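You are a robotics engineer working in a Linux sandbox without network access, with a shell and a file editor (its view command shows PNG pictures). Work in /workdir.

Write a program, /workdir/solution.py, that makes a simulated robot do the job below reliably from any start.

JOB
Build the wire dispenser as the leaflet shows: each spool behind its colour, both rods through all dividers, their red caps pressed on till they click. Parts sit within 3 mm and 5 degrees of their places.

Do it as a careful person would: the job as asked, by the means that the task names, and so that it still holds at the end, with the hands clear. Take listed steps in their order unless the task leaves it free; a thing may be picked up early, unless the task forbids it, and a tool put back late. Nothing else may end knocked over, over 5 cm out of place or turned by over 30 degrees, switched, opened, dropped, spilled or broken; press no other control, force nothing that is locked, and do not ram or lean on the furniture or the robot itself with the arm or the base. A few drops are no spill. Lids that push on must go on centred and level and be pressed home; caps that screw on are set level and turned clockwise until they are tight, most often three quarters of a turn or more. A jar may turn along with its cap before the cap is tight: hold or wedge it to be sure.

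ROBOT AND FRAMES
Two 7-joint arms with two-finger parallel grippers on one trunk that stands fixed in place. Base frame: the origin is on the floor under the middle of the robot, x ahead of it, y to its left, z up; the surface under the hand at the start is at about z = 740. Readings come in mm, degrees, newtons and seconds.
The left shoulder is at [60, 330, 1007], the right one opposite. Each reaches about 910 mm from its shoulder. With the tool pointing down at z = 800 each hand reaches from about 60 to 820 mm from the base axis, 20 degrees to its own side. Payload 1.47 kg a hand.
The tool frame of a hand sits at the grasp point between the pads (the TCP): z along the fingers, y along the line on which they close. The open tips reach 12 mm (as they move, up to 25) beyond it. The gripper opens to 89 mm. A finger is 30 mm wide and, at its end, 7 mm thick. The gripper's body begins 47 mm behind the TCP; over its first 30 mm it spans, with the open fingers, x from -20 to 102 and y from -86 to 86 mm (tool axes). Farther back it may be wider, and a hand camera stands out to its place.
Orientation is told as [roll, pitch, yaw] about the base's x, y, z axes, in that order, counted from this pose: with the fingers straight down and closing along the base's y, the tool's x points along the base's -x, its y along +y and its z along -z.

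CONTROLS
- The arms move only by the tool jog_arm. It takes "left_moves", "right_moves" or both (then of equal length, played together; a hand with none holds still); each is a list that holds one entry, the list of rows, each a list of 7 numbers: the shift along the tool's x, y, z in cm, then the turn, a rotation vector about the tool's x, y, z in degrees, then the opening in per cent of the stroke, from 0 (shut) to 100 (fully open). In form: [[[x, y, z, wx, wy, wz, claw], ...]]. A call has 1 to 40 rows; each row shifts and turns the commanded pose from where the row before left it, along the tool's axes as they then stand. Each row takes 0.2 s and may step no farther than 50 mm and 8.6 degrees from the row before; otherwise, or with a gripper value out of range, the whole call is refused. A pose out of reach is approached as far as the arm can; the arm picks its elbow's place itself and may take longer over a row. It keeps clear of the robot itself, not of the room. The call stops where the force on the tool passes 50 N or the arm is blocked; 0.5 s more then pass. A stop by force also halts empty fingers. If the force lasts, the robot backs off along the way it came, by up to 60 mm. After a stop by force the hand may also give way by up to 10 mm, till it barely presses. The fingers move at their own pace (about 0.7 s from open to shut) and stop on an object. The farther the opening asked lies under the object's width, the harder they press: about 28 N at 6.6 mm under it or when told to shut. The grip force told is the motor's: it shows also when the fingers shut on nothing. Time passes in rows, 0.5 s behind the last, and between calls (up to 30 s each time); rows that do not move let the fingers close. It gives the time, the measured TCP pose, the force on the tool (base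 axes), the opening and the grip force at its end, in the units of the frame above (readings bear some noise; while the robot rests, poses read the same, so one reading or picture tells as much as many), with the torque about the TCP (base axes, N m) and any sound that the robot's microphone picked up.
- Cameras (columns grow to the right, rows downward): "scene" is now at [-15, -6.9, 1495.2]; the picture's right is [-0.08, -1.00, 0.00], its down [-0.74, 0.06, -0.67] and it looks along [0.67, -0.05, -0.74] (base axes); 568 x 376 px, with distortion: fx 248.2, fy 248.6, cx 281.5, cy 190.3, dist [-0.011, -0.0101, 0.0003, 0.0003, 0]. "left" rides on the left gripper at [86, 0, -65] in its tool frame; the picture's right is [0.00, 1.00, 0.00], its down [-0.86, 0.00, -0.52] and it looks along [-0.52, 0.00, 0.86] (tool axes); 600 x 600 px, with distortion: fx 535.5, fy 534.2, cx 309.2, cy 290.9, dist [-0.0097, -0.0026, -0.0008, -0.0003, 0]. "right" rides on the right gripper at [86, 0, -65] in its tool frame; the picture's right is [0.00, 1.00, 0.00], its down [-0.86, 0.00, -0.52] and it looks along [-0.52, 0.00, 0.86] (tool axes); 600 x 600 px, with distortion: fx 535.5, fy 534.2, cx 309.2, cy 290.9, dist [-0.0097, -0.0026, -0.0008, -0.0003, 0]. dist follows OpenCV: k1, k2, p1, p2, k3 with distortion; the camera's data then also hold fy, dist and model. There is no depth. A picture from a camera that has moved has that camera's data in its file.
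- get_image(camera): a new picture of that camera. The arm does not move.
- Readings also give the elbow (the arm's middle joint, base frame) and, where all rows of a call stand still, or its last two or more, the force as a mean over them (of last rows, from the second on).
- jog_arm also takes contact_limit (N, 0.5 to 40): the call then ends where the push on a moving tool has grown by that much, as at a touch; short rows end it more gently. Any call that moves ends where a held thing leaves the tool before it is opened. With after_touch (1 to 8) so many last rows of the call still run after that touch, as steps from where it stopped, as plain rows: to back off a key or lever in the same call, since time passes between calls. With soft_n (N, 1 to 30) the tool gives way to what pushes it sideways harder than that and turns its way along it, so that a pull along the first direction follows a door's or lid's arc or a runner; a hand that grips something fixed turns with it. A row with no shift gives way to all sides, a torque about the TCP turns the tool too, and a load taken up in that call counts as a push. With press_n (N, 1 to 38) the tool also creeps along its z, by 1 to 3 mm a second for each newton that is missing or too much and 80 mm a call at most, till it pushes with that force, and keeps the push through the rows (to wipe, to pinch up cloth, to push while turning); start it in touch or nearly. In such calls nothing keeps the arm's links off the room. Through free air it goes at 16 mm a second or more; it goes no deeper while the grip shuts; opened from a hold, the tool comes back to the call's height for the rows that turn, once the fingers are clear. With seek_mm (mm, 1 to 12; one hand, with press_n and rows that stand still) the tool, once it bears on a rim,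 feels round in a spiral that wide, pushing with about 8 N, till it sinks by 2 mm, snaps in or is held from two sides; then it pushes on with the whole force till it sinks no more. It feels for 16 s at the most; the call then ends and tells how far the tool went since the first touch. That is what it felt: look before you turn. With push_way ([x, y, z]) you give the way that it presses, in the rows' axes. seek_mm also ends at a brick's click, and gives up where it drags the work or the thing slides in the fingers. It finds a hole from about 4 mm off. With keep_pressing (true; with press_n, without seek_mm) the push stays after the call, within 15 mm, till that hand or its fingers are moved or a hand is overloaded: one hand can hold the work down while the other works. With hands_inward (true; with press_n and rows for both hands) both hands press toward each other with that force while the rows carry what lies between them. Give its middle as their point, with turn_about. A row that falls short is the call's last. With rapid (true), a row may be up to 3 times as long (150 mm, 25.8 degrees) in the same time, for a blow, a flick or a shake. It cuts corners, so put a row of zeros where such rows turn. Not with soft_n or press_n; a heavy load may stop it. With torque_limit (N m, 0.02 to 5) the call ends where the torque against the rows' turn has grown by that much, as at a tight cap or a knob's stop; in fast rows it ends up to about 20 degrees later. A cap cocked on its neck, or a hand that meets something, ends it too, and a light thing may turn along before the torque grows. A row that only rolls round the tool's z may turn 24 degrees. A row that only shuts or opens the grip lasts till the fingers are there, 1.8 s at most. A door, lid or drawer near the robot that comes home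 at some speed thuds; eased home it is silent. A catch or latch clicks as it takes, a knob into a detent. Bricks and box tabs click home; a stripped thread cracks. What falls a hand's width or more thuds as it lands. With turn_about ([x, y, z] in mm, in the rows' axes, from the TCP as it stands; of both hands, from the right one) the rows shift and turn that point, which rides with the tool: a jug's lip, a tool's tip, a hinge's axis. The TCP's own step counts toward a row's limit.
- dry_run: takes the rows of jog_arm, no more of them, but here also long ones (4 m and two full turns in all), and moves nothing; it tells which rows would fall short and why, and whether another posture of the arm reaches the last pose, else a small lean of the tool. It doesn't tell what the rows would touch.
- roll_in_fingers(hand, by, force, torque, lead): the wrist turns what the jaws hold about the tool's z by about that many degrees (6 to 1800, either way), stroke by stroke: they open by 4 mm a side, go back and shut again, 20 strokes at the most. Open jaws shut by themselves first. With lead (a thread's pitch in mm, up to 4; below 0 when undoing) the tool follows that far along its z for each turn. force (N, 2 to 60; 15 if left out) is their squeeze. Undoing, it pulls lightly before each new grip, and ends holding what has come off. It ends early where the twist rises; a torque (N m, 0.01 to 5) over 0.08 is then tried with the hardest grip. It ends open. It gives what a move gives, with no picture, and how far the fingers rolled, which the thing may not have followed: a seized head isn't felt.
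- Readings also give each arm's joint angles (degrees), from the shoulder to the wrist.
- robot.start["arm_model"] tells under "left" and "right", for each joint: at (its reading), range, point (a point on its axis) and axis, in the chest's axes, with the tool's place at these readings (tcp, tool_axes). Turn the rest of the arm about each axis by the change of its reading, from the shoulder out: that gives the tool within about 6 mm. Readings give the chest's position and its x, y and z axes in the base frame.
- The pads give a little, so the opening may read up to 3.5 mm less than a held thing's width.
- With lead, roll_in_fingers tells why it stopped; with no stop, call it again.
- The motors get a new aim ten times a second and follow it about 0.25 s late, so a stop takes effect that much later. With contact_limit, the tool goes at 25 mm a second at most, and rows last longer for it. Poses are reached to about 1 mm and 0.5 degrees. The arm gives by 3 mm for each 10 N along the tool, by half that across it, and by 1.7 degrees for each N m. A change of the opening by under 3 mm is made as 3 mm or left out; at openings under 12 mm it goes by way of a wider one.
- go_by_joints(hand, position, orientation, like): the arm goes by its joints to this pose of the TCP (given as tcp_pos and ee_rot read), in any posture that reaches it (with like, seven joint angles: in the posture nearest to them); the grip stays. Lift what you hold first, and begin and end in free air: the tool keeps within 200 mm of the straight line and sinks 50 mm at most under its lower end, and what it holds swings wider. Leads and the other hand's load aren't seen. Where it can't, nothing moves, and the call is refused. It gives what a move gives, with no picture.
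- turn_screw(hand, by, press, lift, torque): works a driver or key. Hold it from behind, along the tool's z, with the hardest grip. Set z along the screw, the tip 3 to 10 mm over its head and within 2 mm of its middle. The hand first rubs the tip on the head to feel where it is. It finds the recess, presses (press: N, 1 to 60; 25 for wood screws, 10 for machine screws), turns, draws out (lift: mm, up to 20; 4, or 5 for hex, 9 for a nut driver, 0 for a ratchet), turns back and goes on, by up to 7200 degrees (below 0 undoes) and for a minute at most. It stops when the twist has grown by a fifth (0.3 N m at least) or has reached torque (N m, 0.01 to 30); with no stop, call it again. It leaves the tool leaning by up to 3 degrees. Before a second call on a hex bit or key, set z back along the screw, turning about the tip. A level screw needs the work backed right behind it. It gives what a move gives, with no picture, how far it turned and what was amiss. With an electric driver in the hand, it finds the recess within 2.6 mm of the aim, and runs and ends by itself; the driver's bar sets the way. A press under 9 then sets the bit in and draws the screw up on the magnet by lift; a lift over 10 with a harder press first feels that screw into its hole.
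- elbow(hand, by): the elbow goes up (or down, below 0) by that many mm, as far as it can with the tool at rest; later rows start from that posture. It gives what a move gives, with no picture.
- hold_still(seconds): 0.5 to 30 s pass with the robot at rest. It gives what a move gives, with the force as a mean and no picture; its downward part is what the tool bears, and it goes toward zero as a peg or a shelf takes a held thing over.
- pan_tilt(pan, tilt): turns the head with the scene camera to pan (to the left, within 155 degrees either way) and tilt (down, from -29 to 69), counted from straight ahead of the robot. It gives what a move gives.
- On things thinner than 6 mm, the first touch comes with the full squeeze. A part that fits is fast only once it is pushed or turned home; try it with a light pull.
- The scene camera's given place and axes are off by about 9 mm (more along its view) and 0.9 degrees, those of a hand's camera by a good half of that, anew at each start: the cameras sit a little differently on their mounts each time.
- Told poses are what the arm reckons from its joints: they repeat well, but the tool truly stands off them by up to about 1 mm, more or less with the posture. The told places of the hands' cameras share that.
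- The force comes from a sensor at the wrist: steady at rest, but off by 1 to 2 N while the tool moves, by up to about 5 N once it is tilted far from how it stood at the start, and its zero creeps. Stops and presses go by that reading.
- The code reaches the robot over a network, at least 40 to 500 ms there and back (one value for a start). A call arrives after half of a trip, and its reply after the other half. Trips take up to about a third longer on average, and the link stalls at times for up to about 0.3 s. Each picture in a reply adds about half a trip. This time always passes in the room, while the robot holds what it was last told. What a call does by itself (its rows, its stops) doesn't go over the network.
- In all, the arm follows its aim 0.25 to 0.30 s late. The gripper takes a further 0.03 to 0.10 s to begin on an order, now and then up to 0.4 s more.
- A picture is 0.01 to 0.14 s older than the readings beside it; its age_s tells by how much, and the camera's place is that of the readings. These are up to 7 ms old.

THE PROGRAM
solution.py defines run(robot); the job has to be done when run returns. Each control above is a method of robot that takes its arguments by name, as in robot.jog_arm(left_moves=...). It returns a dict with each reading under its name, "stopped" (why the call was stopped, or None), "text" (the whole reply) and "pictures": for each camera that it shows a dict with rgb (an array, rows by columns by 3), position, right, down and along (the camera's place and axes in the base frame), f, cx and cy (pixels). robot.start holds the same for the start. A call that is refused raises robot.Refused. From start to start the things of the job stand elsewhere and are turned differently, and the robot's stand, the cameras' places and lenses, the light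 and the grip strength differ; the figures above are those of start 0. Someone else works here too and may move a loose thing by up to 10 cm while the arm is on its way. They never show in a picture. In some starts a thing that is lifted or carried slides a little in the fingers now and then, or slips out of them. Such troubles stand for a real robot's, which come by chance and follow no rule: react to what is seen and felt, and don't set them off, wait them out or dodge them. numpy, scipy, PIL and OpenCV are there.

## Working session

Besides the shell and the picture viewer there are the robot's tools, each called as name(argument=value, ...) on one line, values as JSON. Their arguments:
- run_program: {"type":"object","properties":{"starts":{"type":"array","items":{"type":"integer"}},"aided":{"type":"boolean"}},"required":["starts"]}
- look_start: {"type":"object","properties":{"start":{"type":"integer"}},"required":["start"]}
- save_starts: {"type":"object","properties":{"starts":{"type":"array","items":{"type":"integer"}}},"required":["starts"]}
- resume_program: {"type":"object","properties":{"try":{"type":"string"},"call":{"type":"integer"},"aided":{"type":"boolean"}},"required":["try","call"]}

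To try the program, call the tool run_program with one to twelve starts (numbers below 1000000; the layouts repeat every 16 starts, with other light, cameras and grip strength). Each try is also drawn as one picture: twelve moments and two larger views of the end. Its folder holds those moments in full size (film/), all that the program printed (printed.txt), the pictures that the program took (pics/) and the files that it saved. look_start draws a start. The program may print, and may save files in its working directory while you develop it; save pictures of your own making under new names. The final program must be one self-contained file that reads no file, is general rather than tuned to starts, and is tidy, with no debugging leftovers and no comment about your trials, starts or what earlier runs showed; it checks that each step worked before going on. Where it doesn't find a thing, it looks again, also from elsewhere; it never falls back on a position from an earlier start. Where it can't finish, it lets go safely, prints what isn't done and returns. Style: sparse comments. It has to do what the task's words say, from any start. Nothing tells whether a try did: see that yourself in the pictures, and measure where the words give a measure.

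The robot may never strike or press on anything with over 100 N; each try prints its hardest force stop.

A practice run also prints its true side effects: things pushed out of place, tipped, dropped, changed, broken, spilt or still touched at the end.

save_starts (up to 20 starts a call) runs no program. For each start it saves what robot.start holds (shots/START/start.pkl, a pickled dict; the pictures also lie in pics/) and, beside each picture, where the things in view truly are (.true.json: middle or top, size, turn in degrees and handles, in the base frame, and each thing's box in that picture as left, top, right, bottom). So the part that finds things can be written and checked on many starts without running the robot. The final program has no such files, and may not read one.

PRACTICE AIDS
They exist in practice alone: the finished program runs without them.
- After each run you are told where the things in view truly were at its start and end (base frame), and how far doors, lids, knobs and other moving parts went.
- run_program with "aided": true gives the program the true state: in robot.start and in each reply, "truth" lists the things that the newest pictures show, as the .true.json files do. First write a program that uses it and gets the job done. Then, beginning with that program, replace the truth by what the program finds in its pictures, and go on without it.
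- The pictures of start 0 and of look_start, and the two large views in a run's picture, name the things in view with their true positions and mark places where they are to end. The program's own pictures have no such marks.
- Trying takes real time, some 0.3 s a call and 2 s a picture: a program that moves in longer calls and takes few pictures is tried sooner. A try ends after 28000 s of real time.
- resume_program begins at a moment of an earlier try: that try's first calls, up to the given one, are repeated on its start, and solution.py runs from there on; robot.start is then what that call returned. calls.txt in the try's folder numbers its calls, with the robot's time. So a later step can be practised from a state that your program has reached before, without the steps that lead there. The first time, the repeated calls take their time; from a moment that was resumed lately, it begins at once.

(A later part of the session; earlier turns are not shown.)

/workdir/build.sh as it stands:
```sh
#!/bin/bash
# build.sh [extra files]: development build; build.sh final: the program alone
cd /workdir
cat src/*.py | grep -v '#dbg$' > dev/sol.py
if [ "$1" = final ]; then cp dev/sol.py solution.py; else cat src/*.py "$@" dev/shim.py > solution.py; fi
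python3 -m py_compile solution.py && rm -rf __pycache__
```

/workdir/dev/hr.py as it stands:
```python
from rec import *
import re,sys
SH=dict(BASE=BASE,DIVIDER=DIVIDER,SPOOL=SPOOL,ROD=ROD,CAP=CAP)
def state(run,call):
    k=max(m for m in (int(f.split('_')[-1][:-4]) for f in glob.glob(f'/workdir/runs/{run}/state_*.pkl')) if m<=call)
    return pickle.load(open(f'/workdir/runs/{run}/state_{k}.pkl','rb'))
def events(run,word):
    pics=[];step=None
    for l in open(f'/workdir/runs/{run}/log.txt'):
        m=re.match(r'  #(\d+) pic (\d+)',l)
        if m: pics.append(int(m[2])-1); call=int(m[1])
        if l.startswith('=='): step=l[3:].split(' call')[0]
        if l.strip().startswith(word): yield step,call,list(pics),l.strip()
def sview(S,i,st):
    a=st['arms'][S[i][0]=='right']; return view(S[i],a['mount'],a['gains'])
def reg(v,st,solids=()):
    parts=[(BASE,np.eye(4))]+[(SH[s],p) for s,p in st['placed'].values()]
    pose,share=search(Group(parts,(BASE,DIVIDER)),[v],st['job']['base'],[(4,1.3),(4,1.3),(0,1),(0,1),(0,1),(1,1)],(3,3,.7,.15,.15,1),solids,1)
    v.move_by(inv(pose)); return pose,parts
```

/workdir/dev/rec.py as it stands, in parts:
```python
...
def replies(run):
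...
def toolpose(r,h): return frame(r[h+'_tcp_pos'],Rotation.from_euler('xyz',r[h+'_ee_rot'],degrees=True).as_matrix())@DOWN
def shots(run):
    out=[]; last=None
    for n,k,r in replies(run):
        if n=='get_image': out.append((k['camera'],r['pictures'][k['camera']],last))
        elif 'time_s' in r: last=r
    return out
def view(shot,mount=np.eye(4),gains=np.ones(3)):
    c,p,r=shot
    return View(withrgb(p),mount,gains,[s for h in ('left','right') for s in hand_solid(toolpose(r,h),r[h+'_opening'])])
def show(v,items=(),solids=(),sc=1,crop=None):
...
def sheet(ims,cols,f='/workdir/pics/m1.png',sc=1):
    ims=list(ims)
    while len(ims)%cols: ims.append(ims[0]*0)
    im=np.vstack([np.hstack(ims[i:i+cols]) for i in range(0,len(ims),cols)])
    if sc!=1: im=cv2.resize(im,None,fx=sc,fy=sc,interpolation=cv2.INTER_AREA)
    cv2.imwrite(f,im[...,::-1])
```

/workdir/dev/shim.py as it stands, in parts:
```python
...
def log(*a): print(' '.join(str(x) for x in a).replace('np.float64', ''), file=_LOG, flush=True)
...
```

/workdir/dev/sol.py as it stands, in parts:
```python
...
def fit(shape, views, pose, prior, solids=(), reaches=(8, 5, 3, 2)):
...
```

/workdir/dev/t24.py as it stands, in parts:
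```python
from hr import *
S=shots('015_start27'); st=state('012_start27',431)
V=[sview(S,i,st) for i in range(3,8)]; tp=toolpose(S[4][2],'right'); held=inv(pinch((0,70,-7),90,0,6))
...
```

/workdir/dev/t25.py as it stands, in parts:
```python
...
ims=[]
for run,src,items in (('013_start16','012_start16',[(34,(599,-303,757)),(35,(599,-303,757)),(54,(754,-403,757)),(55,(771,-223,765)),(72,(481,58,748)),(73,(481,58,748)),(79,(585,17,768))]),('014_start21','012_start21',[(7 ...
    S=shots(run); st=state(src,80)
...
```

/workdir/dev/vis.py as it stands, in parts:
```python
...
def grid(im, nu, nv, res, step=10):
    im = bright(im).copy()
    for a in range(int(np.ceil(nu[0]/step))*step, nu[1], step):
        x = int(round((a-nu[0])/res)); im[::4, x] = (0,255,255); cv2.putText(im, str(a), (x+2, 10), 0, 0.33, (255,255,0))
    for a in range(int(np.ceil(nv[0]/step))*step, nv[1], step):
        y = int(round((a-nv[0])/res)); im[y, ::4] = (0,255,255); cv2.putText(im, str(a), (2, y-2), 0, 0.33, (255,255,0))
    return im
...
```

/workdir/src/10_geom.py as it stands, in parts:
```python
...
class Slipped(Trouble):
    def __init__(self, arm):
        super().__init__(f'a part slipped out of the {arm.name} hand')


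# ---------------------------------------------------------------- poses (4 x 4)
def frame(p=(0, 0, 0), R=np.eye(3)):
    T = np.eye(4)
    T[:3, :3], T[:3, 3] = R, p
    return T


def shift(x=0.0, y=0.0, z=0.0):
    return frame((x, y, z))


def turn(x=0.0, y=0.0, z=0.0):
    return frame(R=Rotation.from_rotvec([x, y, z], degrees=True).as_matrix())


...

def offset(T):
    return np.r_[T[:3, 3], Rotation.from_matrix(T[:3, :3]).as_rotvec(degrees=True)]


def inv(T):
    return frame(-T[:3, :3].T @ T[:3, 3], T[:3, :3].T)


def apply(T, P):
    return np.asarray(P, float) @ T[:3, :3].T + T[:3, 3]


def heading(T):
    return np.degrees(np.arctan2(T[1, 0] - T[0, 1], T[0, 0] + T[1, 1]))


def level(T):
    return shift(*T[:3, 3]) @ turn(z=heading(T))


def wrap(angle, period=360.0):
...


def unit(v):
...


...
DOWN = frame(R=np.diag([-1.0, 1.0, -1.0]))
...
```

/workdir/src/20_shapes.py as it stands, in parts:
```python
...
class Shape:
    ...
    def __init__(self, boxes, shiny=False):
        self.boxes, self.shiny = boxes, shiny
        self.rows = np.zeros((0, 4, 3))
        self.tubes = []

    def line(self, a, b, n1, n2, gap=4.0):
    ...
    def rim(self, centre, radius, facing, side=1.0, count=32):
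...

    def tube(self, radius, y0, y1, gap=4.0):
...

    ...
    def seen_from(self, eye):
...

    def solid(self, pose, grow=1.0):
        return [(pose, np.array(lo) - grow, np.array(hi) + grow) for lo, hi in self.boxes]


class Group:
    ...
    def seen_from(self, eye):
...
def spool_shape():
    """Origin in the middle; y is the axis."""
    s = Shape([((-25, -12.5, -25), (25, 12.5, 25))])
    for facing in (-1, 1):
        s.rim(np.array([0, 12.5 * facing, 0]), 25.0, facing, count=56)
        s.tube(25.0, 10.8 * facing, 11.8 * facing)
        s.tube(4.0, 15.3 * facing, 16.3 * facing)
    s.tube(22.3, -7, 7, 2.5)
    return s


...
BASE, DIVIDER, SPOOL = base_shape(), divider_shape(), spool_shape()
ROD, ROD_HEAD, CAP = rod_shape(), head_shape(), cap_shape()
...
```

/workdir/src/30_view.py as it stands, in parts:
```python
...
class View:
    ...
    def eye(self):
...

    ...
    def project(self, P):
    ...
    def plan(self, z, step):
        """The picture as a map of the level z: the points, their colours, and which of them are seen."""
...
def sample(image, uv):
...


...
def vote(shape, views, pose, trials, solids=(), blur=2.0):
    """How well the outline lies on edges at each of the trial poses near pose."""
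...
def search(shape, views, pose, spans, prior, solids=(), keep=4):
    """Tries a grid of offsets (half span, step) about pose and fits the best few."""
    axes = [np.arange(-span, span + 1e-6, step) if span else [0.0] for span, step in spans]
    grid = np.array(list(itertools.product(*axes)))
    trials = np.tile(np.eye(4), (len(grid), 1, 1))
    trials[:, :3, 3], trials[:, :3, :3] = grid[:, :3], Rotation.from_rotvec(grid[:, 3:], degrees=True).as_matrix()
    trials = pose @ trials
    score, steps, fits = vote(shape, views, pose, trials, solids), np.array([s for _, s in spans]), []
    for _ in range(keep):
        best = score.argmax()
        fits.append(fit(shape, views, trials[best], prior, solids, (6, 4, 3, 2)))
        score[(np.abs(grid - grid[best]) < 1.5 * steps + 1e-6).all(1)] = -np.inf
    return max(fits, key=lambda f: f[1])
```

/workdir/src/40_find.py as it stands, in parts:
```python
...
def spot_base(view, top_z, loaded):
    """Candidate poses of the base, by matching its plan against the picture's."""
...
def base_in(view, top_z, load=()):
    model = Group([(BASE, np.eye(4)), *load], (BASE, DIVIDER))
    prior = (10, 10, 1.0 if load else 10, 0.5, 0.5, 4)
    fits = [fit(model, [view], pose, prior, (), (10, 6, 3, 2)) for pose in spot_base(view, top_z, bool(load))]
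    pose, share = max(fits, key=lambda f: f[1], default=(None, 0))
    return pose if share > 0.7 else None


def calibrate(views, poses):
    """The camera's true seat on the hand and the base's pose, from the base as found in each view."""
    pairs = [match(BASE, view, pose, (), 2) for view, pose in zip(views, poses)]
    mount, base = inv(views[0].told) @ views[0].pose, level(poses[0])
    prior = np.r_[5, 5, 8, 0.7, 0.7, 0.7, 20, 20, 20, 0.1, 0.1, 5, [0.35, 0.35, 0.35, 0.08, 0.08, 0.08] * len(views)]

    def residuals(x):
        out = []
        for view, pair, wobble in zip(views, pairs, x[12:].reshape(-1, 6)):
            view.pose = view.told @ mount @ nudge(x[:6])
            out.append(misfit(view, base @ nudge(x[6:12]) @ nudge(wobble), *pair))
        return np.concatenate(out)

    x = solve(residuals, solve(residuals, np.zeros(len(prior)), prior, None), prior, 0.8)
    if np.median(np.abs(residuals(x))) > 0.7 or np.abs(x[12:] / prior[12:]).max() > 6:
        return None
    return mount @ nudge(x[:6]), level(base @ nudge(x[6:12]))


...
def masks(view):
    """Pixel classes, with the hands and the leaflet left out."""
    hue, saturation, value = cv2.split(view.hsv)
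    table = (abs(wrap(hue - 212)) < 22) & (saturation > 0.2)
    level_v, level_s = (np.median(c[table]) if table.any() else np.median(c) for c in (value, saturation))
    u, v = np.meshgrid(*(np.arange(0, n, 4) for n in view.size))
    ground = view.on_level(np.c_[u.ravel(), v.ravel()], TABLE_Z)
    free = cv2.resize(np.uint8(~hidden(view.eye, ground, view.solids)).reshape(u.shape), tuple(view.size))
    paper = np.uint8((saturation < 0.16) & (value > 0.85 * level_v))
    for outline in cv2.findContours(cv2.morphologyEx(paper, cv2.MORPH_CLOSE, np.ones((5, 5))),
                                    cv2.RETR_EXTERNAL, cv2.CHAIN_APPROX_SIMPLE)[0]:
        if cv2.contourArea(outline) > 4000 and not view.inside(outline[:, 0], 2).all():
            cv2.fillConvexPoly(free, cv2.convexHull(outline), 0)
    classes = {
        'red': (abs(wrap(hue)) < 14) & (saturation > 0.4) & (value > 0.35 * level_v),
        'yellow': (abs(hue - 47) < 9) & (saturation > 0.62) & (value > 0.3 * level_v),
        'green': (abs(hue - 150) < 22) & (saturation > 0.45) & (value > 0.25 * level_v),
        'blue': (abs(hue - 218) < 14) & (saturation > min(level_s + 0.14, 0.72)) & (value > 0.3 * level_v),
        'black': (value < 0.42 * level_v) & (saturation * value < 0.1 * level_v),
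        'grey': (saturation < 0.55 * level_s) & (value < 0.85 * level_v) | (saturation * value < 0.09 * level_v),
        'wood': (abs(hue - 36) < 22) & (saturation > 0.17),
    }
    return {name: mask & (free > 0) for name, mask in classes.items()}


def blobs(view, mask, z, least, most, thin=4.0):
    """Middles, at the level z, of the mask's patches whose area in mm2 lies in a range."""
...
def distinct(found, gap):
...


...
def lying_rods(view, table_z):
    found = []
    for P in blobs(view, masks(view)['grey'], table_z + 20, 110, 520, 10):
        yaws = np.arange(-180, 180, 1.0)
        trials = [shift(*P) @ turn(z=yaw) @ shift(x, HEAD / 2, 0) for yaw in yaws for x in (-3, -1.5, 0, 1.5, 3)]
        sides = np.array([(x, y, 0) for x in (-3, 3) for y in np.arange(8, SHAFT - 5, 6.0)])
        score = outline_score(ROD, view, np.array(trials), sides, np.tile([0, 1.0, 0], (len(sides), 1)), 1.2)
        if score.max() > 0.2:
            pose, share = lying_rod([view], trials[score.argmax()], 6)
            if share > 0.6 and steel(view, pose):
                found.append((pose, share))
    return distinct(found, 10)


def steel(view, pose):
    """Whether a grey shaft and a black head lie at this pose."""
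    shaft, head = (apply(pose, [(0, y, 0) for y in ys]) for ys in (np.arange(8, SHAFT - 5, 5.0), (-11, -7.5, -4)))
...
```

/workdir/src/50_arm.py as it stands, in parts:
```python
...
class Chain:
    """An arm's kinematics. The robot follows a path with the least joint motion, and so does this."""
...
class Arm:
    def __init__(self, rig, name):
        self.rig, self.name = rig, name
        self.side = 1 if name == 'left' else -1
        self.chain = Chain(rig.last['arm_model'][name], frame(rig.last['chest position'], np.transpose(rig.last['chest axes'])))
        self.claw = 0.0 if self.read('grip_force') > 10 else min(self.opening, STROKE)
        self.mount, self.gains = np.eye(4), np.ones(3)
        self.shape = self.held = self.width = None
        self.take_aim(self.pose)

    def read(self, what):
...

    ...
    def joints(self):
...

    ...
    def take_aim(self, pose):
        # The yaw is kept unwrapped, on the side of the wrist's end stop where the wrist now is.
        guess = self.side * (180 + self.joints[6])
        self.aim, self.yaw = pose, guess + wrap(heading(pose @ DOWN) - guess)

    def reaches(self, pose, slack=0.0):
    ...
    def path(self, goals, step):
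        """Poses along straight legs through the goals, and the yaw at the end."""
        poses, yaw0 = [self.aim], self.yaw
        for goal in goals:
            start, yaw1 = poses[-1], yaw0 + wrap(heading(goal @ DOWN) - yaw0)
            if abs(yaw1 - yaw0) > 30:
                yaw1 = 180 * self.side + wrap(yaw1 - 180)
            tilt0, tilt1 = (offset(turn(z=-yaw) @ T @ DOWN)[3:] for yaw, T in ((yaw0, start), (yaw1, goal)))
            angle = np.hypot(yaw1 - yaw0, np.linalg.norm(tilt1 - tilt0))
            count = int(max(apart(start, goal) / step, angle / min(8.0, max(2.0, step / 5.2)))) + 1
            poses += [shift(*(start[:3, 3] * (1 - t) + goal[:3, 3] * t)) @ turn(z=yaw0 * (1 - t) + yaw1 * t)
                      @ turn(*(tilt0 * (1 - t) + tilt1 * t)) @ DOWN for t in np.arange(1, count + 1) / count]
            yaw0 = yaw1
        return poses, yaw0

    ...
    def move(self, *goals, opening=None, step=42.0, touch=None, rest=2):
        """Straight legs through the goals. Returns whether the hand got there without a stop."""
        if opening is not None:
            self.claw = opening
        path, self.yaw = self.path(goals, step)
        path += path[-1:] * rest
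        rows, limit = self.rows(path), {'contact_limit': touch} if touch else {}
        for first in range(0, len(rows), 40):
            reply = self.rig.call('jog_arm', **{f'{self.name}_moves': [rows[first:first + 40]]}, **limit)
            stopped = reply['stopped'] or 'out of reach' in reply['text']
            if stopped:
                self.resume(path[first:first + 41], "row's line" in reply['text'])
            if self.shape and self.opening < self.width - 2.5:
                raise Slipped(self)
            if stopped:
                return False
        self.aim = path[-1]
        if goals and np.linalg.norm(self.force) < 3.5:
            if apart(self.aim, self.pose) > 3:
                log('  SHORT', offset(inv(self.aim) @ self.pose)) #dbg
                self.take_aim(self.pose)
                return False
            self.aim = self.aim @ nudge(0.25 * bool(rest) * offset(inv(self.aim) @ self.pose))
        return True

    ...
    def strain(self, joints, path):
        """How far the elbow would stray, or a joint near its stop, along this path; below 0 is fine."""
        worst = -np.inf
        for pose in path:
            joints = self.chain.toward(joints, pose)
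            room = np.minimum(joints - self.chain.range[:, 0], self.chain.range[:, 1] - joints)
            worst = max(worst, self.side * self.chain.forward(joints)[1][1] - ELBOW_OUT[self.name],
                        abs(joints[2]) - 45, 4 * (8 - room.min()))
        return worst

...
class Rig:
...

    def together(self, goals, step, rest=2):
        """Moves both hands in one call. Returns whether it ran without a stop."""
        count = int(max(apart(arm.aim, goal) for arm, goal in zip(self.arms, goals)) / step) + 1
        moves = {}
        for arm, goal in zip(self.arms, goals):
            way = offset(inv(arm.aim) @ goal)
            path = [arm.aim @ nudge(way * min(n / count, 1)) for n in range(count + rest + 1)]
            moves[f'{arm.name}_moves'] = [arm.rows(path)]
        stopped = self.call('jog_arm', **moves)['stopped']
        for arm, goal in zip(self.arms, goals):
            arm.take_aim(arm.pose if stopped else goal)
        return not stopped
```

View /workdir/start0/pics/000_scene.png

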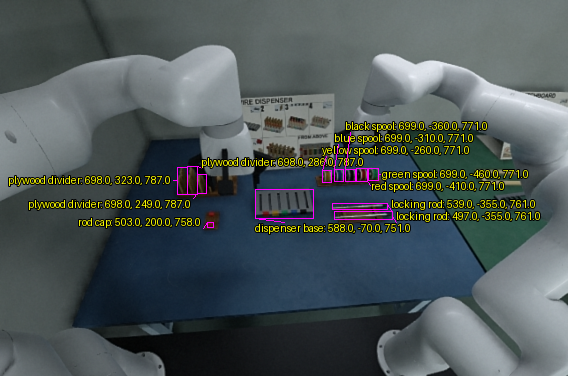

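```bash
cd /workdir && grep -H "elbow" runs/012_*/log.txt | grep -v '#' | sed 's/runs\/012_//; s/\/log.txt//' | awk '{print}' | head -70; cd dev; python3 -c "
from rec import *
R=replies('012_start16'); m=R[0][2]['arm_model']
for h in m: print(h, m[h]['range'], m[h]['at'])
import glob
for run in sorted(glob.glob('/workdir/runs/012_*')):
    R=replies(run.split('/')[-1]); 
    for h in ('left','right'):
        J=np.array([r[h+'_joint angles'] for n,k,r in R if 'time_s' in r and h+'_joint angles' in r])
        print(run[-7:],h,J[0].round(),J[8:].min(0).round(),J[8:].max(0).round())
"
```

```text
start16:  elbow left 19 -> 7 1 [  35.  -17.    0.  117.    0.   81. -145.]
start16:  elbow right 17 -> -5 7 [  40.  -16.  -25.  124.   -7.   71. -162.]
start16:  elbow left 2 -> -15 2 [  10.  -14.   -0.  123.   -0.   71. -170.]
start16:  elbow left 9 -> -12 2 [  4. -25.   7. 137.   0.  54.  10.]
start16:  elbow left 4 -> -34 5 [40. 43. -7. 68.  5. 65. 33.]
start16:  elbow left 69 -> -13 6 [  2.  -3.  29. 122.  -9.  47.  37.]
start16:  elbow right 5 -> -34 5 [ -3. -26.  -6. 137.  -1.  53.  -8.]
start16:  elbow left 18 -> -12 3 [ 39.  41. -10.  58.  19.  75. 117.]
start16:  elbow left 30 -> -17 3 [  3.   2.  17. 109.  -2.  68.  63.]
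start16:  elbow left 14 -> -16 3 [  3. -25.   7. 137.   0.  54.  10.]
start16:  elbow left 37 -> 1 5 [ 51.  32. -22.  75.  25.  70. 115.]
start16:  elbow left 59 -> -20 5 [ -0.   2.  21. 109.  -2.  68.  63.]
start16:  elbow left 3 -> -35 6 [ 30.   1.  -3. 133. -34.  46. 103.]
start16:  elbow left 2 -> -16 2 [  9.  12.  26. 117. -29.  38.  55.]
start17:  elbow left 45 -> 8 3 [  34.  -18.    1.  115.    0.   83. -145.]
start17:  elbow right 14 -> -11 4 [  41.  -31.  -21.  126.  -11.   84. -156.]
start17:  elbow left 7 -> -33 5 [38. 43. -4. 68.  3. 65. 34.]
start17:  elbow left 54 -> -15 5 [  4.  -1.  28. 119. -11.  50.  38.]
start17:  elbow right 7 -> -36 6 [ -9. -25.  -1. 137.   3.  53. -11.]
start17:  elbow left 36 -> -19 4 [  6. -25.   5. 137.  -1.  53.  11.]
start17:  elbow left 23 -> -16 4 [ 42.  41. -15.  59.  23.  75. 116.]
start17:  elbow left 38 -> -20 4 [ -1.   2.  22. 110.  -2.  68.  63.]
start17:  elbow left 34 -> -2 5 [ 53.  32. -26.  76.  26.  69. 114.]
start17:  elbow left 65 -> -17 5 [  2.   2.  18. 109.  -2.  68.  63.]
start17:  elbow left 0 -> -36 5 [ 35.  28.  -4.  91. -10.  58.  78.]
start18:  elbow left 14 -> 3 2 [  33.    2.   -5.  106.    0.   71. -152.]
start18:  elbow right 13 -> -2 4 [  44.   -7.  -35.  118.   -4.   68. -169.]
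start18:  elbow left 15 -> -12 3 [  8. -25.   2. 137.  -2.  53.  12.]
start18:  elbow left 1 -> -31 5 [ 42.  43. -10.  68.   7.  65.  32.]
start19:  elbow left 23 -> 6 1 [-54. -38.  12. 139.   7.  79. 134.]
start19:  elbow left 31 -> 9 12 [-115.  -98.   42.  118.   71.  136.  122.]
start19:  elbow right 25 -> -6 6 [  48.  -22.  -29.  115.  -11.   84. -158.]
start19:  elbow left 4 -> -5 2 [-123. -104.   35.  113.   81.  146.  127.]
start19:  elbow left 10 -> -2 3 [-119. -102.   38.  110.   76.  141.   75.]
start19:  elbow left 9 -> 0 3 [-111. -102.   41.  115.   73.  132.   25.]
start19:  elbow left 10 -> -18 12 [ -6. -23.  17. 133.  -0.  58.  33.]
start19:  elbow left 2 -> -31 5 [ 36.  46. -10.  61.   8.  68.  26.]
start19:  elbow left 6 -> -36 5 [ 39.  23.   5. 105. -56.  45. 101.]
start19:  elbow left 0 -> -23 3 [ 32.  23. -19.  99.   2.  40.  14.]
start19:  elbow right 0 -> -37 5 [  4. -27.  -5. 138.  -3.  53.   1.]
start19:  elbow left 58 -> -19 5 [  1.  -3.  24. 122.  -8.  46.  30.]
start19:  elbow left 17 -> -34 4 [ 18.  17.   2. 110. -25.  64. 123.]
start20:  elbow left 8 -> -7 1 [-53. -37.   8. 141.   5.  76. 133.]
start20:  elbow left 37 -> 10 12 [-116.  -97.   43.  122.   67.  133.  116.]
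start20:  elbow right 4 -> -10 2 [-57. -16.  12. 121.   3.  74. 133.]
start20:  elbow right 41 -> 13 12 [-118.  -91.   46.  120.   65.  127.  113.]
start20:  elbow left 5 -> -4 2 [-122. -104.   36.  113.   80.  145.  127.]
start20:  elbow left 4 -> -6 2 [-122. -103.   36.  110.   77.  144.   74.]
start20:  elbow right 19 -> 0 7 [-127. -107.   31.  113.   84.  150.  126.]
start20:  elbow right 20 -> -22 12 [ -0. -11.  11. 119.  -1.  75. 138.]
start20:  elbow left 2 -> -3 1 [ -97. -104.   41.  105.  100.  112.   -9.]
start20:  elbow left 5 -> -2 2 [ -99. -105.   39.  100.  105.  111.   -4.]
start20:  elbow left 7 -> -8 12 [-21. -26.  29. 134.  13.  49.   1.]
start20:  elbow left 7 -> -14 3 [  1. -27.  -4. 138.  -1.  53.  -3.]
start20:  elbow right 0 -> -34 7 [ 13. -24.   5. 144.  -7.  39.  23.]
start20:  elbow right 2 -> -35 5 [ 31.  24.   1.  96.   6.  46. -23.]
start20:  elbow right 5 -> -24 6 [ 40.  12.   7. 124. -83.  35. 116.]
start21:  elbow left 4 -> -5 1 [-55. -37.  10. 145.   7.  72. 131.]
start21:  elbow left 32 -> 9 12 [-117.  -99.   42.  123.   68.  135.  116.]
start21:  elbow right 13 -> -10 4 [  45.  -26.  -24.  129.  -10.   75. -153.]
start21:  elbow left 4 -> -6 2 [-123. -105.   34.  113.   81.  147.  126.]
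start21:  elbow left 9 -> -3 3 [-120. -103.   38.  110.   76.  142.   74.]
start21:  elbow left 9 -> 0 3 [-111. -103.   41.  115.   74.  132.   25.]
start21:  elbow left 10 -> -17 12 [ -6. -23.  17. 133.  -0.  58.  34.]
start21:  elbow right 1 -> -37 5 [ 33.  22.  -1.  99.   7.  45. -24.]
start21:  elbow right 4 -> -24 6 [ 38.  11.  10. 126. -84.  36. 117.]
start21:  elbow left 8 -> -34 5 [33. 36. -7. 77.  4. 66. 26.]
start21:  elbow left 2 -> -23 5 [ -9.  -6.  14. 122.  -1.  35.   6.]
start21:  elbow left 2 -> -23 2 [  7.  16. -13. 109.  10.  32. -13.]
start21:  elbow left 39 -> -21 4 [ -2.  -6.  23. 124.  -6.  51.  24.]
left [[-175.0, 175.0], [-116.0, 118.0], [-175.0, 175.0], [-3.0, 181.0], [-175.0, 175.0], [-95.0, 178.0], [-175.0, 175.0]] [43.87, -17.52, -7.16, 116.53, -2.17, 80.87, -142.58]
right [[-175.0, 175.0], [-116.0, 118.0], [-175.0, 175.0], [-3.0, 181.0], [-175.0, 175.0], [-95.0, 178.0], [-175.0, 175.0]] [92.87, -41.96, -61.45, 121.33, -36.2, 83.42, -136.14]
start16 left [  44.  -18.   -7.  116.   -2.   81. -143.] [ -21.  -27.  -39.   53.  -67.    8. -121.] [ 85.  54.  48. 154.  24.  81. 166.]
start16 right [  93.  -42.  -61.  121.  -36.   83. -136.] [ -32.  -34.  -42.   79.  -93.   26. -164.] [ 40.  41.  44. 146.  37.  75. 118.]
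start17 left [  60.  -19.  -21.  114.   -7.   83. -139.] [-16. -28. -32.  54. -70.  10. -36.] [ 79.  53.  37. 153.  26.  81. 166.]
start17 right [  74.  -44.  -41.  124.  -27.   91. -139.] [ -32.  -35.  -44.   79.  -94.   26. -163.] [ 42.  41.  40. 146.  38.  74. 119.]
start18 left [  16.    2.   12.  106.   -0.   72. -151.] [-16. -28. -43.  53. -65.  25. -38.] [ 89.  50.  31. 137.  16.  81. 109.]
start18 right [  78.  -14.  -65.  117.  -14.   70. -161.] [ -15.  -35.  -43.   81.  -95.   26. -163.] [ 43.  34.  38. 146.  38.  74. 119.]
start19 left [-46. -37.   6. 139.   3.  78. 138.] [-111.  -94.  -36.   50.  -84.    6.  -46.] [ 74.  53.  57. 148.  73. 132. 165.]
start19 right [  95.  -46.  -53.  113.  -36.   98. -134.] [ -16.  -34.  -45.   54.  -88.   25. -162.] [ 71.  51.  37. 144.  43.  88. 119.]
start20 left [-44. -37.   2. 142.   1.  75. 137.] [-111. -105.   -4.  100.  -25.   44.  -48.] [  6.  -0.  58. 138.  95. 132. 131.]
start20 right [-40. -15.  -4. 121.  -1.  74. 137.] [-115.  -88.  -44.   51.  -82.   24.  -44.] [ 88.  51.  65. 144.  63. 123. 162.]
start21 left [-47. -36.   4. 145.   2.  71. 135.] [-112.  -95.  -27.   63.  -88.    4.  -51.] [ 66.  42.  57. 160.  74. 133. 159.]
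start21 right [  78.  -37.  -47.  128.  -27.   81. -138.] [  -1.  -34.  -42.   57.  -83.   26. -162.] [ 87.  48.  38. 144.  33.  83. 124.]
start22 left [-47. -36.   3. 129.   2.  87. 136.] [-104.  -87.  -33.   62.  -89.   24.  -50.] [ 61.  44.  58. 158.  68. 123. 138.]
start22 right [ 101.  -42.  -59.  114.  -35.   92. -131.] [ -10.  -65.  -57.   53.  -83.   33. -163.] [ 93.  48.  45. 157.  34.  87. 115.]
start23 left [-44. -37.   5. 135.   3.  82. 139.] [-106.  -90.  -41.   57.  -82.    6.  -46.] [ 85.  48.  58. 157.  69. 126. 165.]
start23 right [  92.  -38.  -64.  121.  -35.   80. -140.] [ -22.  -34.  -52.   67.  -89.   28. -162.] [ 70.  41.  41. 145.  37.  78. 121.]
start24 left [  28.   -2.    4.  108.    0.   74. -148.] [-14. -61. -39.  53. -78.  31. -39.] [ 84.  53.  44. 157.  22.  81. 165.]
start24 right [-30. -16. -19. 113.  -5.  82. 132.] [-102.  -85.  -43.   79.  -94.   26.  -54.] [ 52.  41.  65. 157.  67. 121. 168.]
start25 left [  50.  -10.  -21.  114.   -4.   76. -150.] [-14. -27. -36.  53. -68.  28. -74.] [ 83.  50.  36. 137.  14.  81. 110.]
start25 right [  73.  -47.  -39.  124.  -28.   95. -139.] [ -17.  -34.  -42.   84.  -95.   26. -163.] [ 42.  32.  40. 146.  37.  74. 120.]
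start26 left [  27.   -6.    2.  114.    0.   72. -151.] [ -6. -26. -40.  53. -78.  32. -40.] [ 85.  53.  43. 137.  23.  81. 166.]
start26 right [  62.  -39.  -42.  128.  -25.   83. -150.] [ -32.  -35.  -44.   78.  -95.   26. -116.] [ 41.  41.  40. 146.  38.  74. 120.]
start27 left [  24.    4.   13.  108.   -1.   68. -143.] [ -12.  -27.  -38.   56.  -55.   12. -121.] [ 88.  56.  46. 149.  29.  74. 167.]
start27 right [-59. -21.  48. 121.  16.  74. 162.] [-110.  -94.  -45.   77. -101.   22.  -62.] [ 44.  43.  58. 147.  73. 132. 131.]
```

```bash
cd /workdir/dev && python3 -c "
from rec import *
S=shots('013_start16'); T=shots('014_start21')
sheet([show(view(S[i])) for i in (8,18,28,44,65,78)]+[show(view(T[i])) for i in (8,18,28,44,65,78)],4,sc=0.66)
"
```

```text
(no output)
```

View /workdir/pics/m1.png

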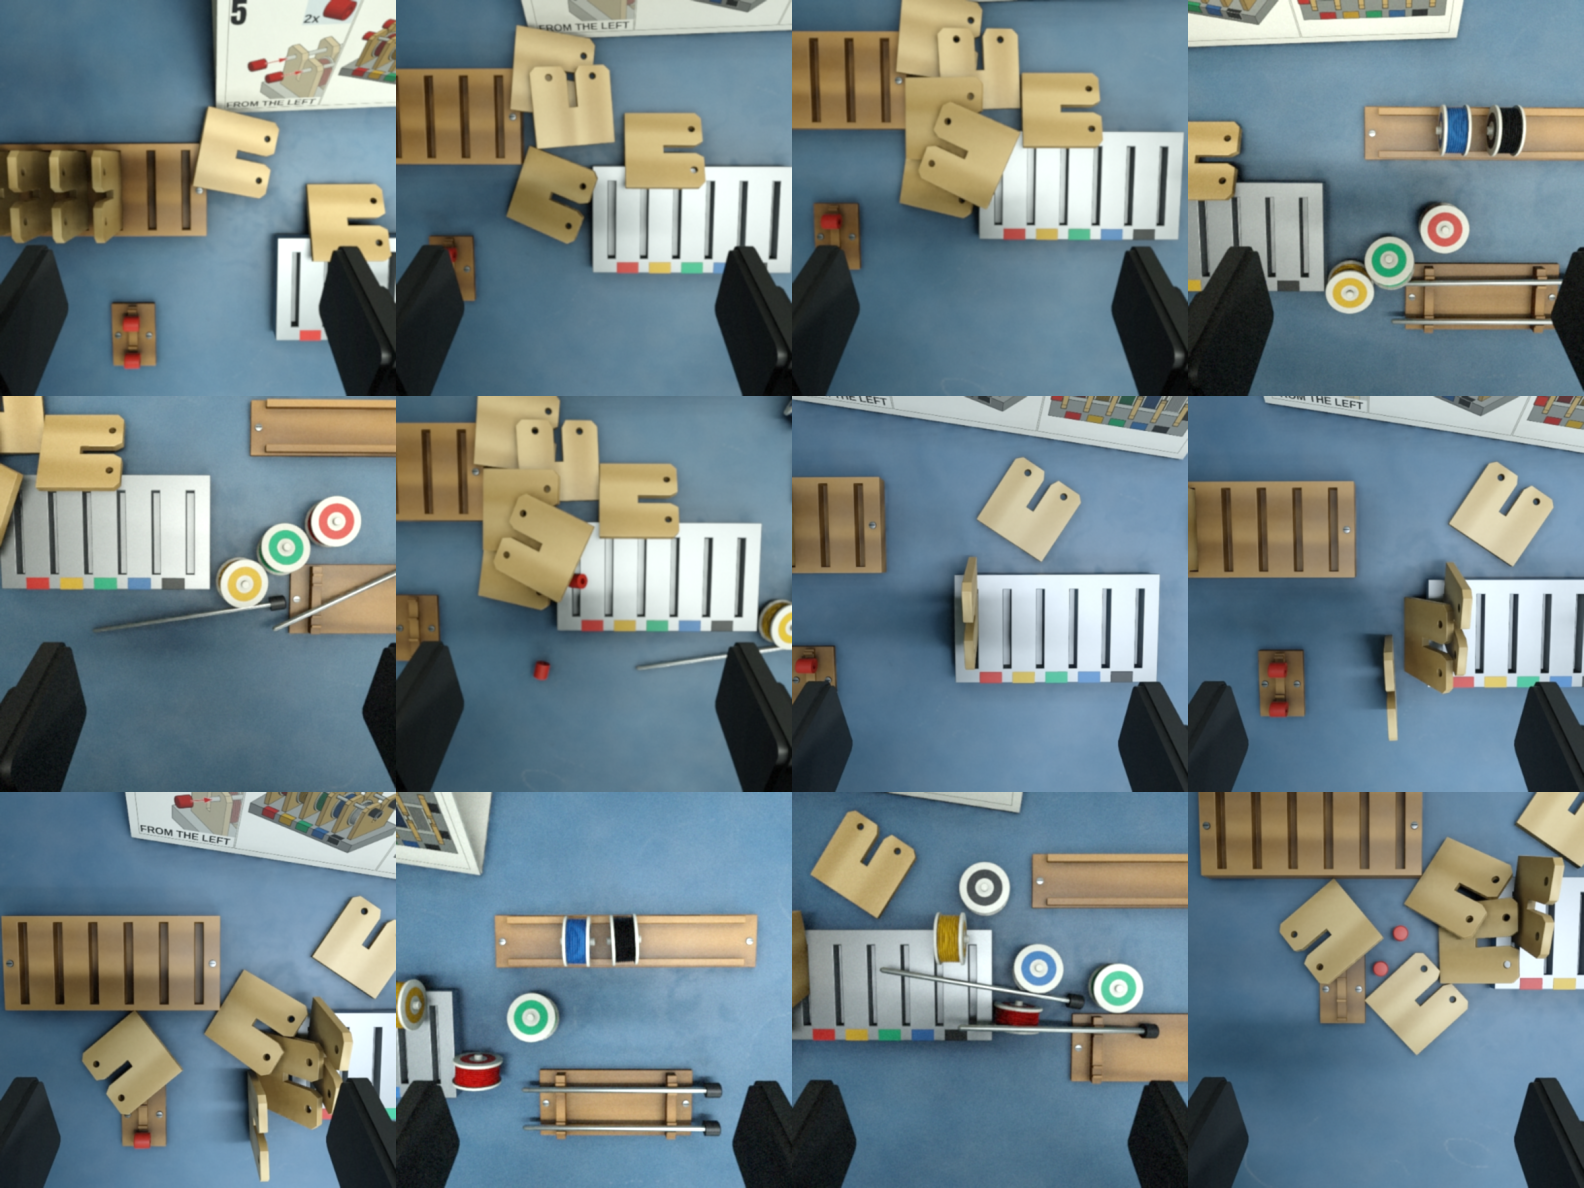

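```bash
cd /workdir && cp -r src src_bak_012 && python3 - <<'P'
import re
def sub(f, a, b, n=1):
    s=open(f).read()
    assert s.count(a)>=1, (f,a)
    assert n==0 or s.count(a)==n, (f,a,s.count(a))
    open(f,'w').write(s.replace(a,b))
f='src/40_find.py'
sub(f,'''    prior = (10, 10, 1.0 if load else 10, 0.5, 0.5, 4)
    fits = [fit(model, [view], pose, prior, (), (10, 6, 3, 2)) for pose in spot_base(view, top_z, bool(load))]
    pose, share = max(fits, key=lambda f: f[1], default=(None, 0))
    return pose if share > 0.7 else None
''','''    prior = (10, 10, 1.0 if load else 10, 0.5, 0.5, 4)
    # Until a camera is calibrated, the base may show well above or below its true level.
    for rise in (0,) if load else (0, 12, -12, 24, -24):
        fits = [fit(model, [view], pose, prior, (), (10, 6, 3, 2)) for pose in spot_base(view, top_z + rise, bool(load))]
        pose, share = max(fits, key=lambda f: f[1], default=(None, 0))
        if share > 0.7:
            return pose
    return None
''')
sub(f,'prior = np.r_[5, 5, 8, 0.7,','prior = np.r_[7, 7, 10, 0.7,')
sub(f,'''    return distinct(found, 10)



def lying_cap''','''    return distinct(found, 10)


def lying_cap''')
f='src/50_arm.py'
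sub(f,'''        guess = self.side * (180 + self.joints[6])
        self.aim, self.yaw = pose, guess + wrap(heading(pose @ DOWN) - guess)
''','''        guess = self.easy_yaw(pose) + self.side * self.joints[6]
        self.aim, self.yaw = pose, guess + wrap(heading(pose @ DOWN) - guess)

    def easy_yaw(self, pose):
        """The yaw that leaves the wrist half way between its stops."""
        x, y, _ = apply(pose, (0, 0, -247)) - self.chain.points[0]
        return 180 + np.degrees(np.arctan2(y, max(x, 100)))
''')
sub(f,'''                yaw1 = 180 * self.side + wrap(yaw1 - 180)
''','''                yaw1 = self.easy_yaw(goal) + wrap(yaw1 - self.easy_yaw(goal))
''')
sub(f,'''            if self.shape and self.opening < self.width - 2.5:
                raise Slipped(self)
''','''            self.rig.check_grips()
''')
sub(f,'''abs(joints[2]) - 45, 4 * (8 - room.min()))''','''abs(joints[2]) - 45, -joints[1] - 50, 4 * (8 - room.min()))''')
sub(f,'''    def together(self''','''    def check_grips(self):
        for arm in self.arms:
            if arm.shape and arm.opening < arm.width - 2.5:
                raise Slipped(arm)

    def together(self''')
sub('src/10_geom.py','''        super().__init__(f'a part slipped out of the {arm.name} hand')
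''','''        super().__init__(f'a part slipped out of the {arm.name} hand')
        self.arm = arm
''')
P
cd dev; python3 - <<'P'
from rec import *
import glob
for h,side in (('left',1),('right',-1)):
    E=[]
    for run in ['012_start16','012_start21','012_start27','012_start24']:
        R=replies(run); ch=Chain(R[0][2]['arm_model'][h],frame(R[0][2]['chest position'],np.transpose(R[0][2]['chest axes'])))
        for n,k,r in R:
            if 'time_s' in r and h+'_joint angles' in r:
                p=toolpose(r,h); x,y,_=apply(p,(0,0,-247))-ch.points[0]
                e=180+np.degrees(np.arctan2(y,max(x,100)))
                E.append(wrap(heading(p@DOWN)-e-side*r[h+'_joint angles'][6]))
    print(h,np.percentile(E,[0,2,25,50,75,98,100]))
P
```

```text
left [-68.16 -17.4   -2.93   1.28   6.33  10.79  64.16]
right [-59.77 -17.75  -5.42   0.48   6.52  20.25  80.96]
```

```bash
cd /workdir && python3 - <<'P'
def sub(f, a, b, n=1):
    s=open(f).read()
    assert s.count(a)>=1, (f,a)
    assert n==0 or s.count(a)==n, (f,a,s.count(a))
    open(f,'w').write(s.replace(a,b))
f='src/20_shapes.py'
sub(f,'''        self.rows = np.zeros((0, 4, 3))
        self.tubes = []
''','''        self.rows, self.tubes = np.zeros((0, 4, 3)), []
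        lo, hi = np.min(boxes, (0, 1)), np.max(boxes, (0, 1))
        self.middle, self.radius = (lo + hi) / 2, max(hi - lo) / 2
''')
sub(f,'''    def solid(self, pose, grow=1.0):
''','''    def lowest(self, pose):
        return apply(pose, self.rows[:, 0])[:, 2].min()

    def solid(self, pose, grow=1.0):
''')
sub(f,'''        s.tube(25.0, 10.8 * facing''','''        s.rim(np.array([0, 12.5 * facing, 0]), 17.5, facing, 0, 24)
        s.tube(25.0, 10.8 * facing''')
f='src/40_find.py'
sub(f,'''    paper = np.uint8((saturation < 0.16) & (value > 0.85 * level_v))
''','''    paper, leaflet = np.uint8((saturation < 0.16) & (value > 0.85 * level_v)) * free, np.zeros_like(free)
''')
sub(f,'''cv2.fillConvexPoly(free, cv2.convexHull(outline), 0)''','''cv2.fillConvexPoly(leaflet, cv2.convexHull(outline), 1)''')
sub(f,'''        'wood': (abs(hue - 36) < 22) & (saturation > 0.17),
    }
    return {name: mask & (free > 0) for name, mask in classes.items()}
''','''        'wood': (abs(hue - 36) < 22) & (saturation > 0.17),
        'table': table & (saturation > 0.55 * level_s),
        'thing': ~table | (saturation < 0.55 * level_s),
    }
    return {'leaflet': leaflet > 0, **{name: mask & (free > leaflet) for name, mask in classes.items()}}
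''')
sub(f,'''"""Pixel classes, with the hands and the leaflet left out."""''','''"""Pixel classes; the leaflet and the known solids are left out of the others."""''')
open('src/45_stray.py','w').write('''

def attitudes(tilts, gap, spins=(0,)):
    """Orientations whose y axis is so far off the vertical, in all directions."""
    return [turn(z=way) @ turn(x=90 - tilt) @ turn(y=spin) for tilt in tilts for spin in spins
            for way in np.linspace(0, 360, int(360 * np.sin(np.radians(tilt)) / gap) + 1, endpoint=False)]


def fallen(shape, view, mask, ways, table_z):
    """Rough poses of parts that lie any way round where the mask shows their colour."""
    step, level_z, pad = 1.5, table_z + 8, 200
    P, rgb, seen = view.plan(level_z, step)
    fill = np.float32(sample(np.float32(mask), view.project(P)) * seen)
    soft = cv2.GaussianBlur(np.log(rgb + 12), (0, 0), min(1.6, shape.radius / 10))
    gx, gy = (cv2.Sobel(soft, -1, *d) / 5 for d in ((1, 0), (0, 1)))
    layers = []
    for angle in np.arange(16) * np.pi / 16:
        c, s = np.cos(angle), np.sin(angle)
        across, along = (np.linalg.norm(a * gx + b * gy, axis=-1) for a, b in ((-s, c), (c, s)))
        layers.append(seen * (across - along) / (across + along + 0.12))
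    layers = np.pad(np.float32([*layers, fill]), ((0, 0), (pad, pad), (pad, pad)))
    stride = 2 if shape.radius > 20 else 1
    rows, columns = stride * np.array(np.nonzero(cv2.dilate(fill, np.ones((9, 9)))[::stride, ::stride] > 0.5))
    if not len(rows):
        return []
    seeds, flat = np.ravel_multi_index((0, rows + pad, columns + pad), layers.shape), layers.ravel()
    best, winners = np.zeros(len(seeds)), np.zeros((len(seeds), 4, 4))
    for way, rise in itertools.product(ways, (5, 40, 85)):
        pose = way @ shift(*-shape.middle)
        pose[:3, 3] += (*view.eye[:2], table_z + rise - shape.lowest(pose))
        Q, T = shape.seen_from(apply(inv(pose), view.eye))
        pick = np.linspace(0, len(Q) - 1, 40).astype(int)
        Q, T = Q[pick], T[pick]
        spots = apply(pose, [Q, Q + T, 0.7 * Q + 0.3 * shape.middle]) - view.eye
        spots = spots[..., :2] / spots[..., 2:] * (level_z - view.eye[2]) / step
        dx, dy = (spots[1] - spots[0]).T
        layer = np.round(np.arctan2(dy, dx) * 16 / np.pi).astype(int) % 16
        edges, inner = np.round(spots[[0, 2]]).astype(int) @ (1, layers.shape[2])
        score = flat[seeds + (edges + layer * layers[0].size)[:, None]].mean(0)
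        score *= flat[seeds + (inner[::4] + 16 * layers[0].size)[:, None]].mean(0)
        winners[score > best], best = pose, np.maximum(best, score)
    found = []
    while len(found) < 8 and best.max() > 0.15:
        i = best.argmax()
        pose, ray = winners[i].copy(), P[rows[i], columns[i]] - view.eye
        pose[:2, 3] += ray[:2] / ray[2] * (apply(pose, shape.middle)[2] - view.eye[2])
        found.append((*settle(shape, [view], pose), best[i]))
        best[np.hypot(rows - rows[i], columns - columns[i]) * step < 12] = 0
    return found


def settle(shape, views, pose, solids=()):
    """Refines a rough pose in all six ways; its depth along the first view may be far off."""
    random, degree = np.random.default_rng(0), np.degrees(1 / shape.radius)
    centre = shift(*shape.middle)
    for spread in (4.0, 4.0, 3.0, 2.0, 1.5):
        trials = jolted(pose @ centre, random.normal(size=(1200, 6)) * spread * np.repeat([0.5, 1.5 * degree], 3)) @ inv(centre)
        trials[:, :3, 3] += unit(apply(pose, shape.middle) - views[0].eye) * random.normal(size=(1200, 1)) * 3 * spread
        trials[0] = pose
        pose = trials[vote(shape, views, pose, trials, solids, max(1.5, spread)).argmax()]
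    return fit(shape, views, pose, np.repeat([5, 5 * degree], 3), solids, (5, 4, 3, 2))
''')
f='src/30_view.py'
sub(f,'''    trials = np.tile(np.eye(4), (len(grid), 1, 1))
    trials[:, :3, 3], trials[:, :3, :3] = grid[:, :3], Rotation.from_rotvec(grid[:, 3:], degrees=True).as_matrix()
    trials = pose @ trials
''','''    trials = jolted(pose, grid)
''')
sub('src/10_geom.py','''def offset(T):''','''def jolted(pose, offsets):
    """The pose nudged by each of many offsets."""
    out = np.tile(np.eye(4), (len(offsets), 1, 1))
    out[:, :3, 3], out[:, :3, :3] = offsets[:, :3], Rotation.from_rotvec(offsets[:, 3:], degrees=True).as_matrix()
    return pose @ out


def offset(T):''')
P
./build.sh; cat > dev/s1.py <<'P'
from hr import *
import time
sol.log=print
W={'D':(DIVIDER,'wood',attitudes(range(0,90,17),17,np.arange(0,360,7.5))),'S':(SPOOL,'thing',attitudes(range(0,91,15),15)),
   'R':(ROD,'thing',attitudes((70,80,90,100,110),1.5)),'C':(CAP,'red',attitudes(range(0,91,30),25))}
if __name__=='__main__':
  ims=[]
  for a in sys.argv[1:]:
    run,src={'a':('013_start16','012_start16'),'b':('014_start21','012_start21')}[a[0]]
    S=shots(run); st=state(src,100); i=int(a[2:]); shape,m,ways=W[a[1]]
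    V=[sview(S,i+k,st) for k in range(3)]; tz=st['job']['base'][2,3]-22
    t=time.time(); F=fallen(shape,V[0],masks(V[0])[m],ways,tz); t=time.time()-t
    print(a,len(ways),round(t,1)); G=[]
    for p,sh,sc in F:
        q,s3=settle(shape,V,p)
        print('  ',round(sc,2),round(sh,2),apply(p,shape.middle).round(),'tilt',np.degrees(np.arccos(abs(p[2,1]))).round(),'->',round(s3,2),apply(q,shape.middle).round(1),np.degrees(np.arccos(abs(q[2,1]))).round(),'low',round(shape.lowest(q)-tz,1))
        if s3>0.6: G.append((shape,q))
    ims.append(show(V[0],G))
  sheet(ims,3,sc=0.8)
P
cd dev; python3 s1.py aD8 aD13 bD8 bD13 bD18 bD28
```

```text
aD8 3792 14.8
   0.57 0.49 [692. 171. 779.] tilt 82.0 -> 0.28 [687.6 177.6 735.6] 83.0 low -54.9
   0.56 0.33 [692. 160. 749.] tilt 77.0 -> 0.31 [691.5 159.1 753.5] 74.0 low -33.2
   0.54 0.82 [737.  83. 753.] tilt 13.0 -> 0.89 [737.2  83.5 754.5] 13.0 low 0.5
   0.51 0.3 [729. 120. 757.] tilt 80.0 -> 0.23 [730.8 121.2 745.3] 89.0 low -46.9
   0.49 0.63 [713. 120. 799.] tilt 85.0 -> 0.34 [706.1 130.4 782.7] 88.0 low 1.7
   0.48 0.12 [725. 122. 851.] tilt 88.0 -> 0.19 [727.8 128.2 822. ] 81.0 low 29.9
   0.48 0.23 [693. 134. 738.] tilt 82.0 -> 0.43 [695.3 139.  714.7] 90.0 low -66.9
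   0.48 0.45 [693. 153. 763.] tilt 65.0 -> 0.36 [691.6 154.9 751.6] 65.0 low -35.3
aD13 3792 26.4
   0.56 0.46 [702. 189. 792.] tilt 84.0 -> 0.28 [705.9 195.3 759.8] 80.0 low -23.8
   0.55 0.45 [687. 214. 753.] tilt 75.0 -> 0.38 [690.2 219.  728.1] 76.0 low -59.5
   0.55 0.29 [705. 159. 756.] tilt 77.0 -> 0.34 [699.8 161.7 725.8] 74.0 low -54.9
   0.54 0.29 [703. 177. 754.] tilt 80.0 -> 0.4 [702.3 179.7 719.3] 82.0 low -62.8
   0.53 0.91 [624.  78. 754.] tilt 13.0 -> 0.89 [624.7  77.8 755.9] 14.0 low -0.1
   0.53 0.56 [692. 225. 766.] tilt 55.0 -> 0.35 [686.8 231.8 740.6] 56.0 low -42.8
   0.52 0.39 [702. 141. 801.] tilt 59.0 -> 0.35 [699.9 147.7 816.7] 74.0 low 34.0
   0.51 0.41 [694. 281. 766.] tilt 62.0 -> 0.18 [692.5 285.6 763. ] 68.0 low -20.6
bD8 3792 11.5
   0.55 0.42 [697. 244. 781.] tilt 89.0 -> 0.28 [692.3 257.6 761.4] 84.0 low -24.1
   0.55 0.5 [691. 285. 767.] tilt 46.0 -> 0.35 [690.  292.5 747.5] 49.0 low -32.3
   0.55 1.0 [701. 247. 732.] tilt 71.0 -> 0.62 [696.9 252.7 720.6] 67.0 low -59.1
   0.55 0.64 [691. 218. 779.] tilt 86.0 -> 0.4 [695.2 219.6 779.8] 82.0 low -5.5
   0.55 0.58 [692. 251. 778.] tilt 83.0 -> 0.28 [693.6 274.6 722.8] 86.0 low -63.6
   0.54 1.0 [717.  58. 743.] tilt 2.0 -> 0.91 [717.   57.9 743.3] 1.0 low -1.1
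   0.49 0.61 [615. 119. 846.] tilt 88.0 -> 0.45 [609.1 117.9 812.7] 89.0 low 23.7
   0.45 0.66 [599. 128. 818.] tilt 84.0 -> 0.38 [591.1 133.5 768.3] 84.0 low -14.0
bD13 3792 16.0
   0.58 0.31 [699. 255. 814.] tilt 71.0 -> 0.23 [701.6 261.3 796. ] 69.0 low 13.7
   0.57 0.44 [693. 286. 782.] tilt 84.0 -> 0.29 [689.5 299.3 749.7] 86.0 low -38.4
   0.55 0.97 [694. 311. 761.] tilt 65.0 -> 0.61 [692.4 328.2 715.7] 70.0 low -67.1
   0.55 0.58 [693. 322. 771.] tilt 46.0 -> 0.37 [692.5 331.5 757.1] 41.0 low -16.6
   0.55 1.0 [717.  58. 743.] tilt 3.0 -> 0.91 [717.   57.8 743.3] 0.0 low -0.8
   0.52 0.48 [698. 239. 806.] tilt 84.0 -> 0.39 [701.  241.8 797.1] 83.0 low 15.6
   0.52 0.17 [699. 242. 748.] tilt 74.0 -> 0.61 [696.2 248.  720.5] 74.0 low -61.5
   0.5 0.35 [607. 103. 794.] tilt 84.0 -> 0.29 [605.   98.2 782.7] 79.0 low -2.8
bD18 3792 25.5
   0.56 0.51 [694. 274. 811.] tilt 85.0 -> 0.37 [692.9 278.2 798.3] 84.0 low 16.1
   0.55 0.89 [697. 280. 739.] tilt 74.0 -> 0.39 [695.9 284.3 720.3] 75.0 low -63.6
   0.55 0.57 [691. 358. 770.] tilt 46.0 -> 0.34 [693.7 364.7 756.7] 46.0 low -21.7
   0.55 0.97 [695. 312. 757.] tilt 71.0 -> 0.49 [698.4 327.5 721.6] 66.0 low -58.3
   0.55 0.31 [692. 332. 794.] tilt 76.0 -> 0.22 [691.2 349.5 753.4] 74.0 low -33.4
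   0.55 0.35 [688. 255. 775.] tilt 84.0 -> 0.33 [692.4 267.1 719. ] 82.0 low -67.0
   0.54 0.51 [691. 241. 765.] tilt 59.0 -> 0.29 [688.3 247.2 741.5] 62.0 low -45.4
   0.54 0.9 [718.  56. 739.] tilt 2.0 -> 0.91 [717.   57.6 743.8] 0.0 low -0.5
bD28 3792 22.8
   0.59 0.3 [699. 390. 820.] tilt 84.0 -> 0.29 [701.7 398.8 775.9] 81.0 low -13.7
   0.58 0.8 [698. 416. 800.] tilt 55.0 -> 0.45 [701.7 417.5 793.1] 47.0 low 18.5
   0.57 0.48 [697. 368. 793.] tilt 59.0 -> 0.22 [694.7 379.3 774. ] 70.0 low -10.7
   0.56 0.55 [703. 326. 784.] tilt 88.0 -> 0.37 [702.6 322.  798.8] 88.0 low 16.4
   0.56 0.41 [706. 228. 761.] tilt 76.0 -> 0.4 [702.7 239.6 715.2] 89.0 low -75.3
   0.56 1.0 [695. 240. 734.] tilt 84.0 -> 0.31 [695.5 254.6 725.9] 64.0 low -56.7
   0.56 0.43 [696. 399. 775.] tilt 82.0 -> 0.34 [692.8 409.4 753.7] 82.0 low -34.2
   0.56 0.64 [693. 356. 736.] tilt 71.0 -> 0.52 [691.9 359.2 714. ] 79.0 low -70.3
```

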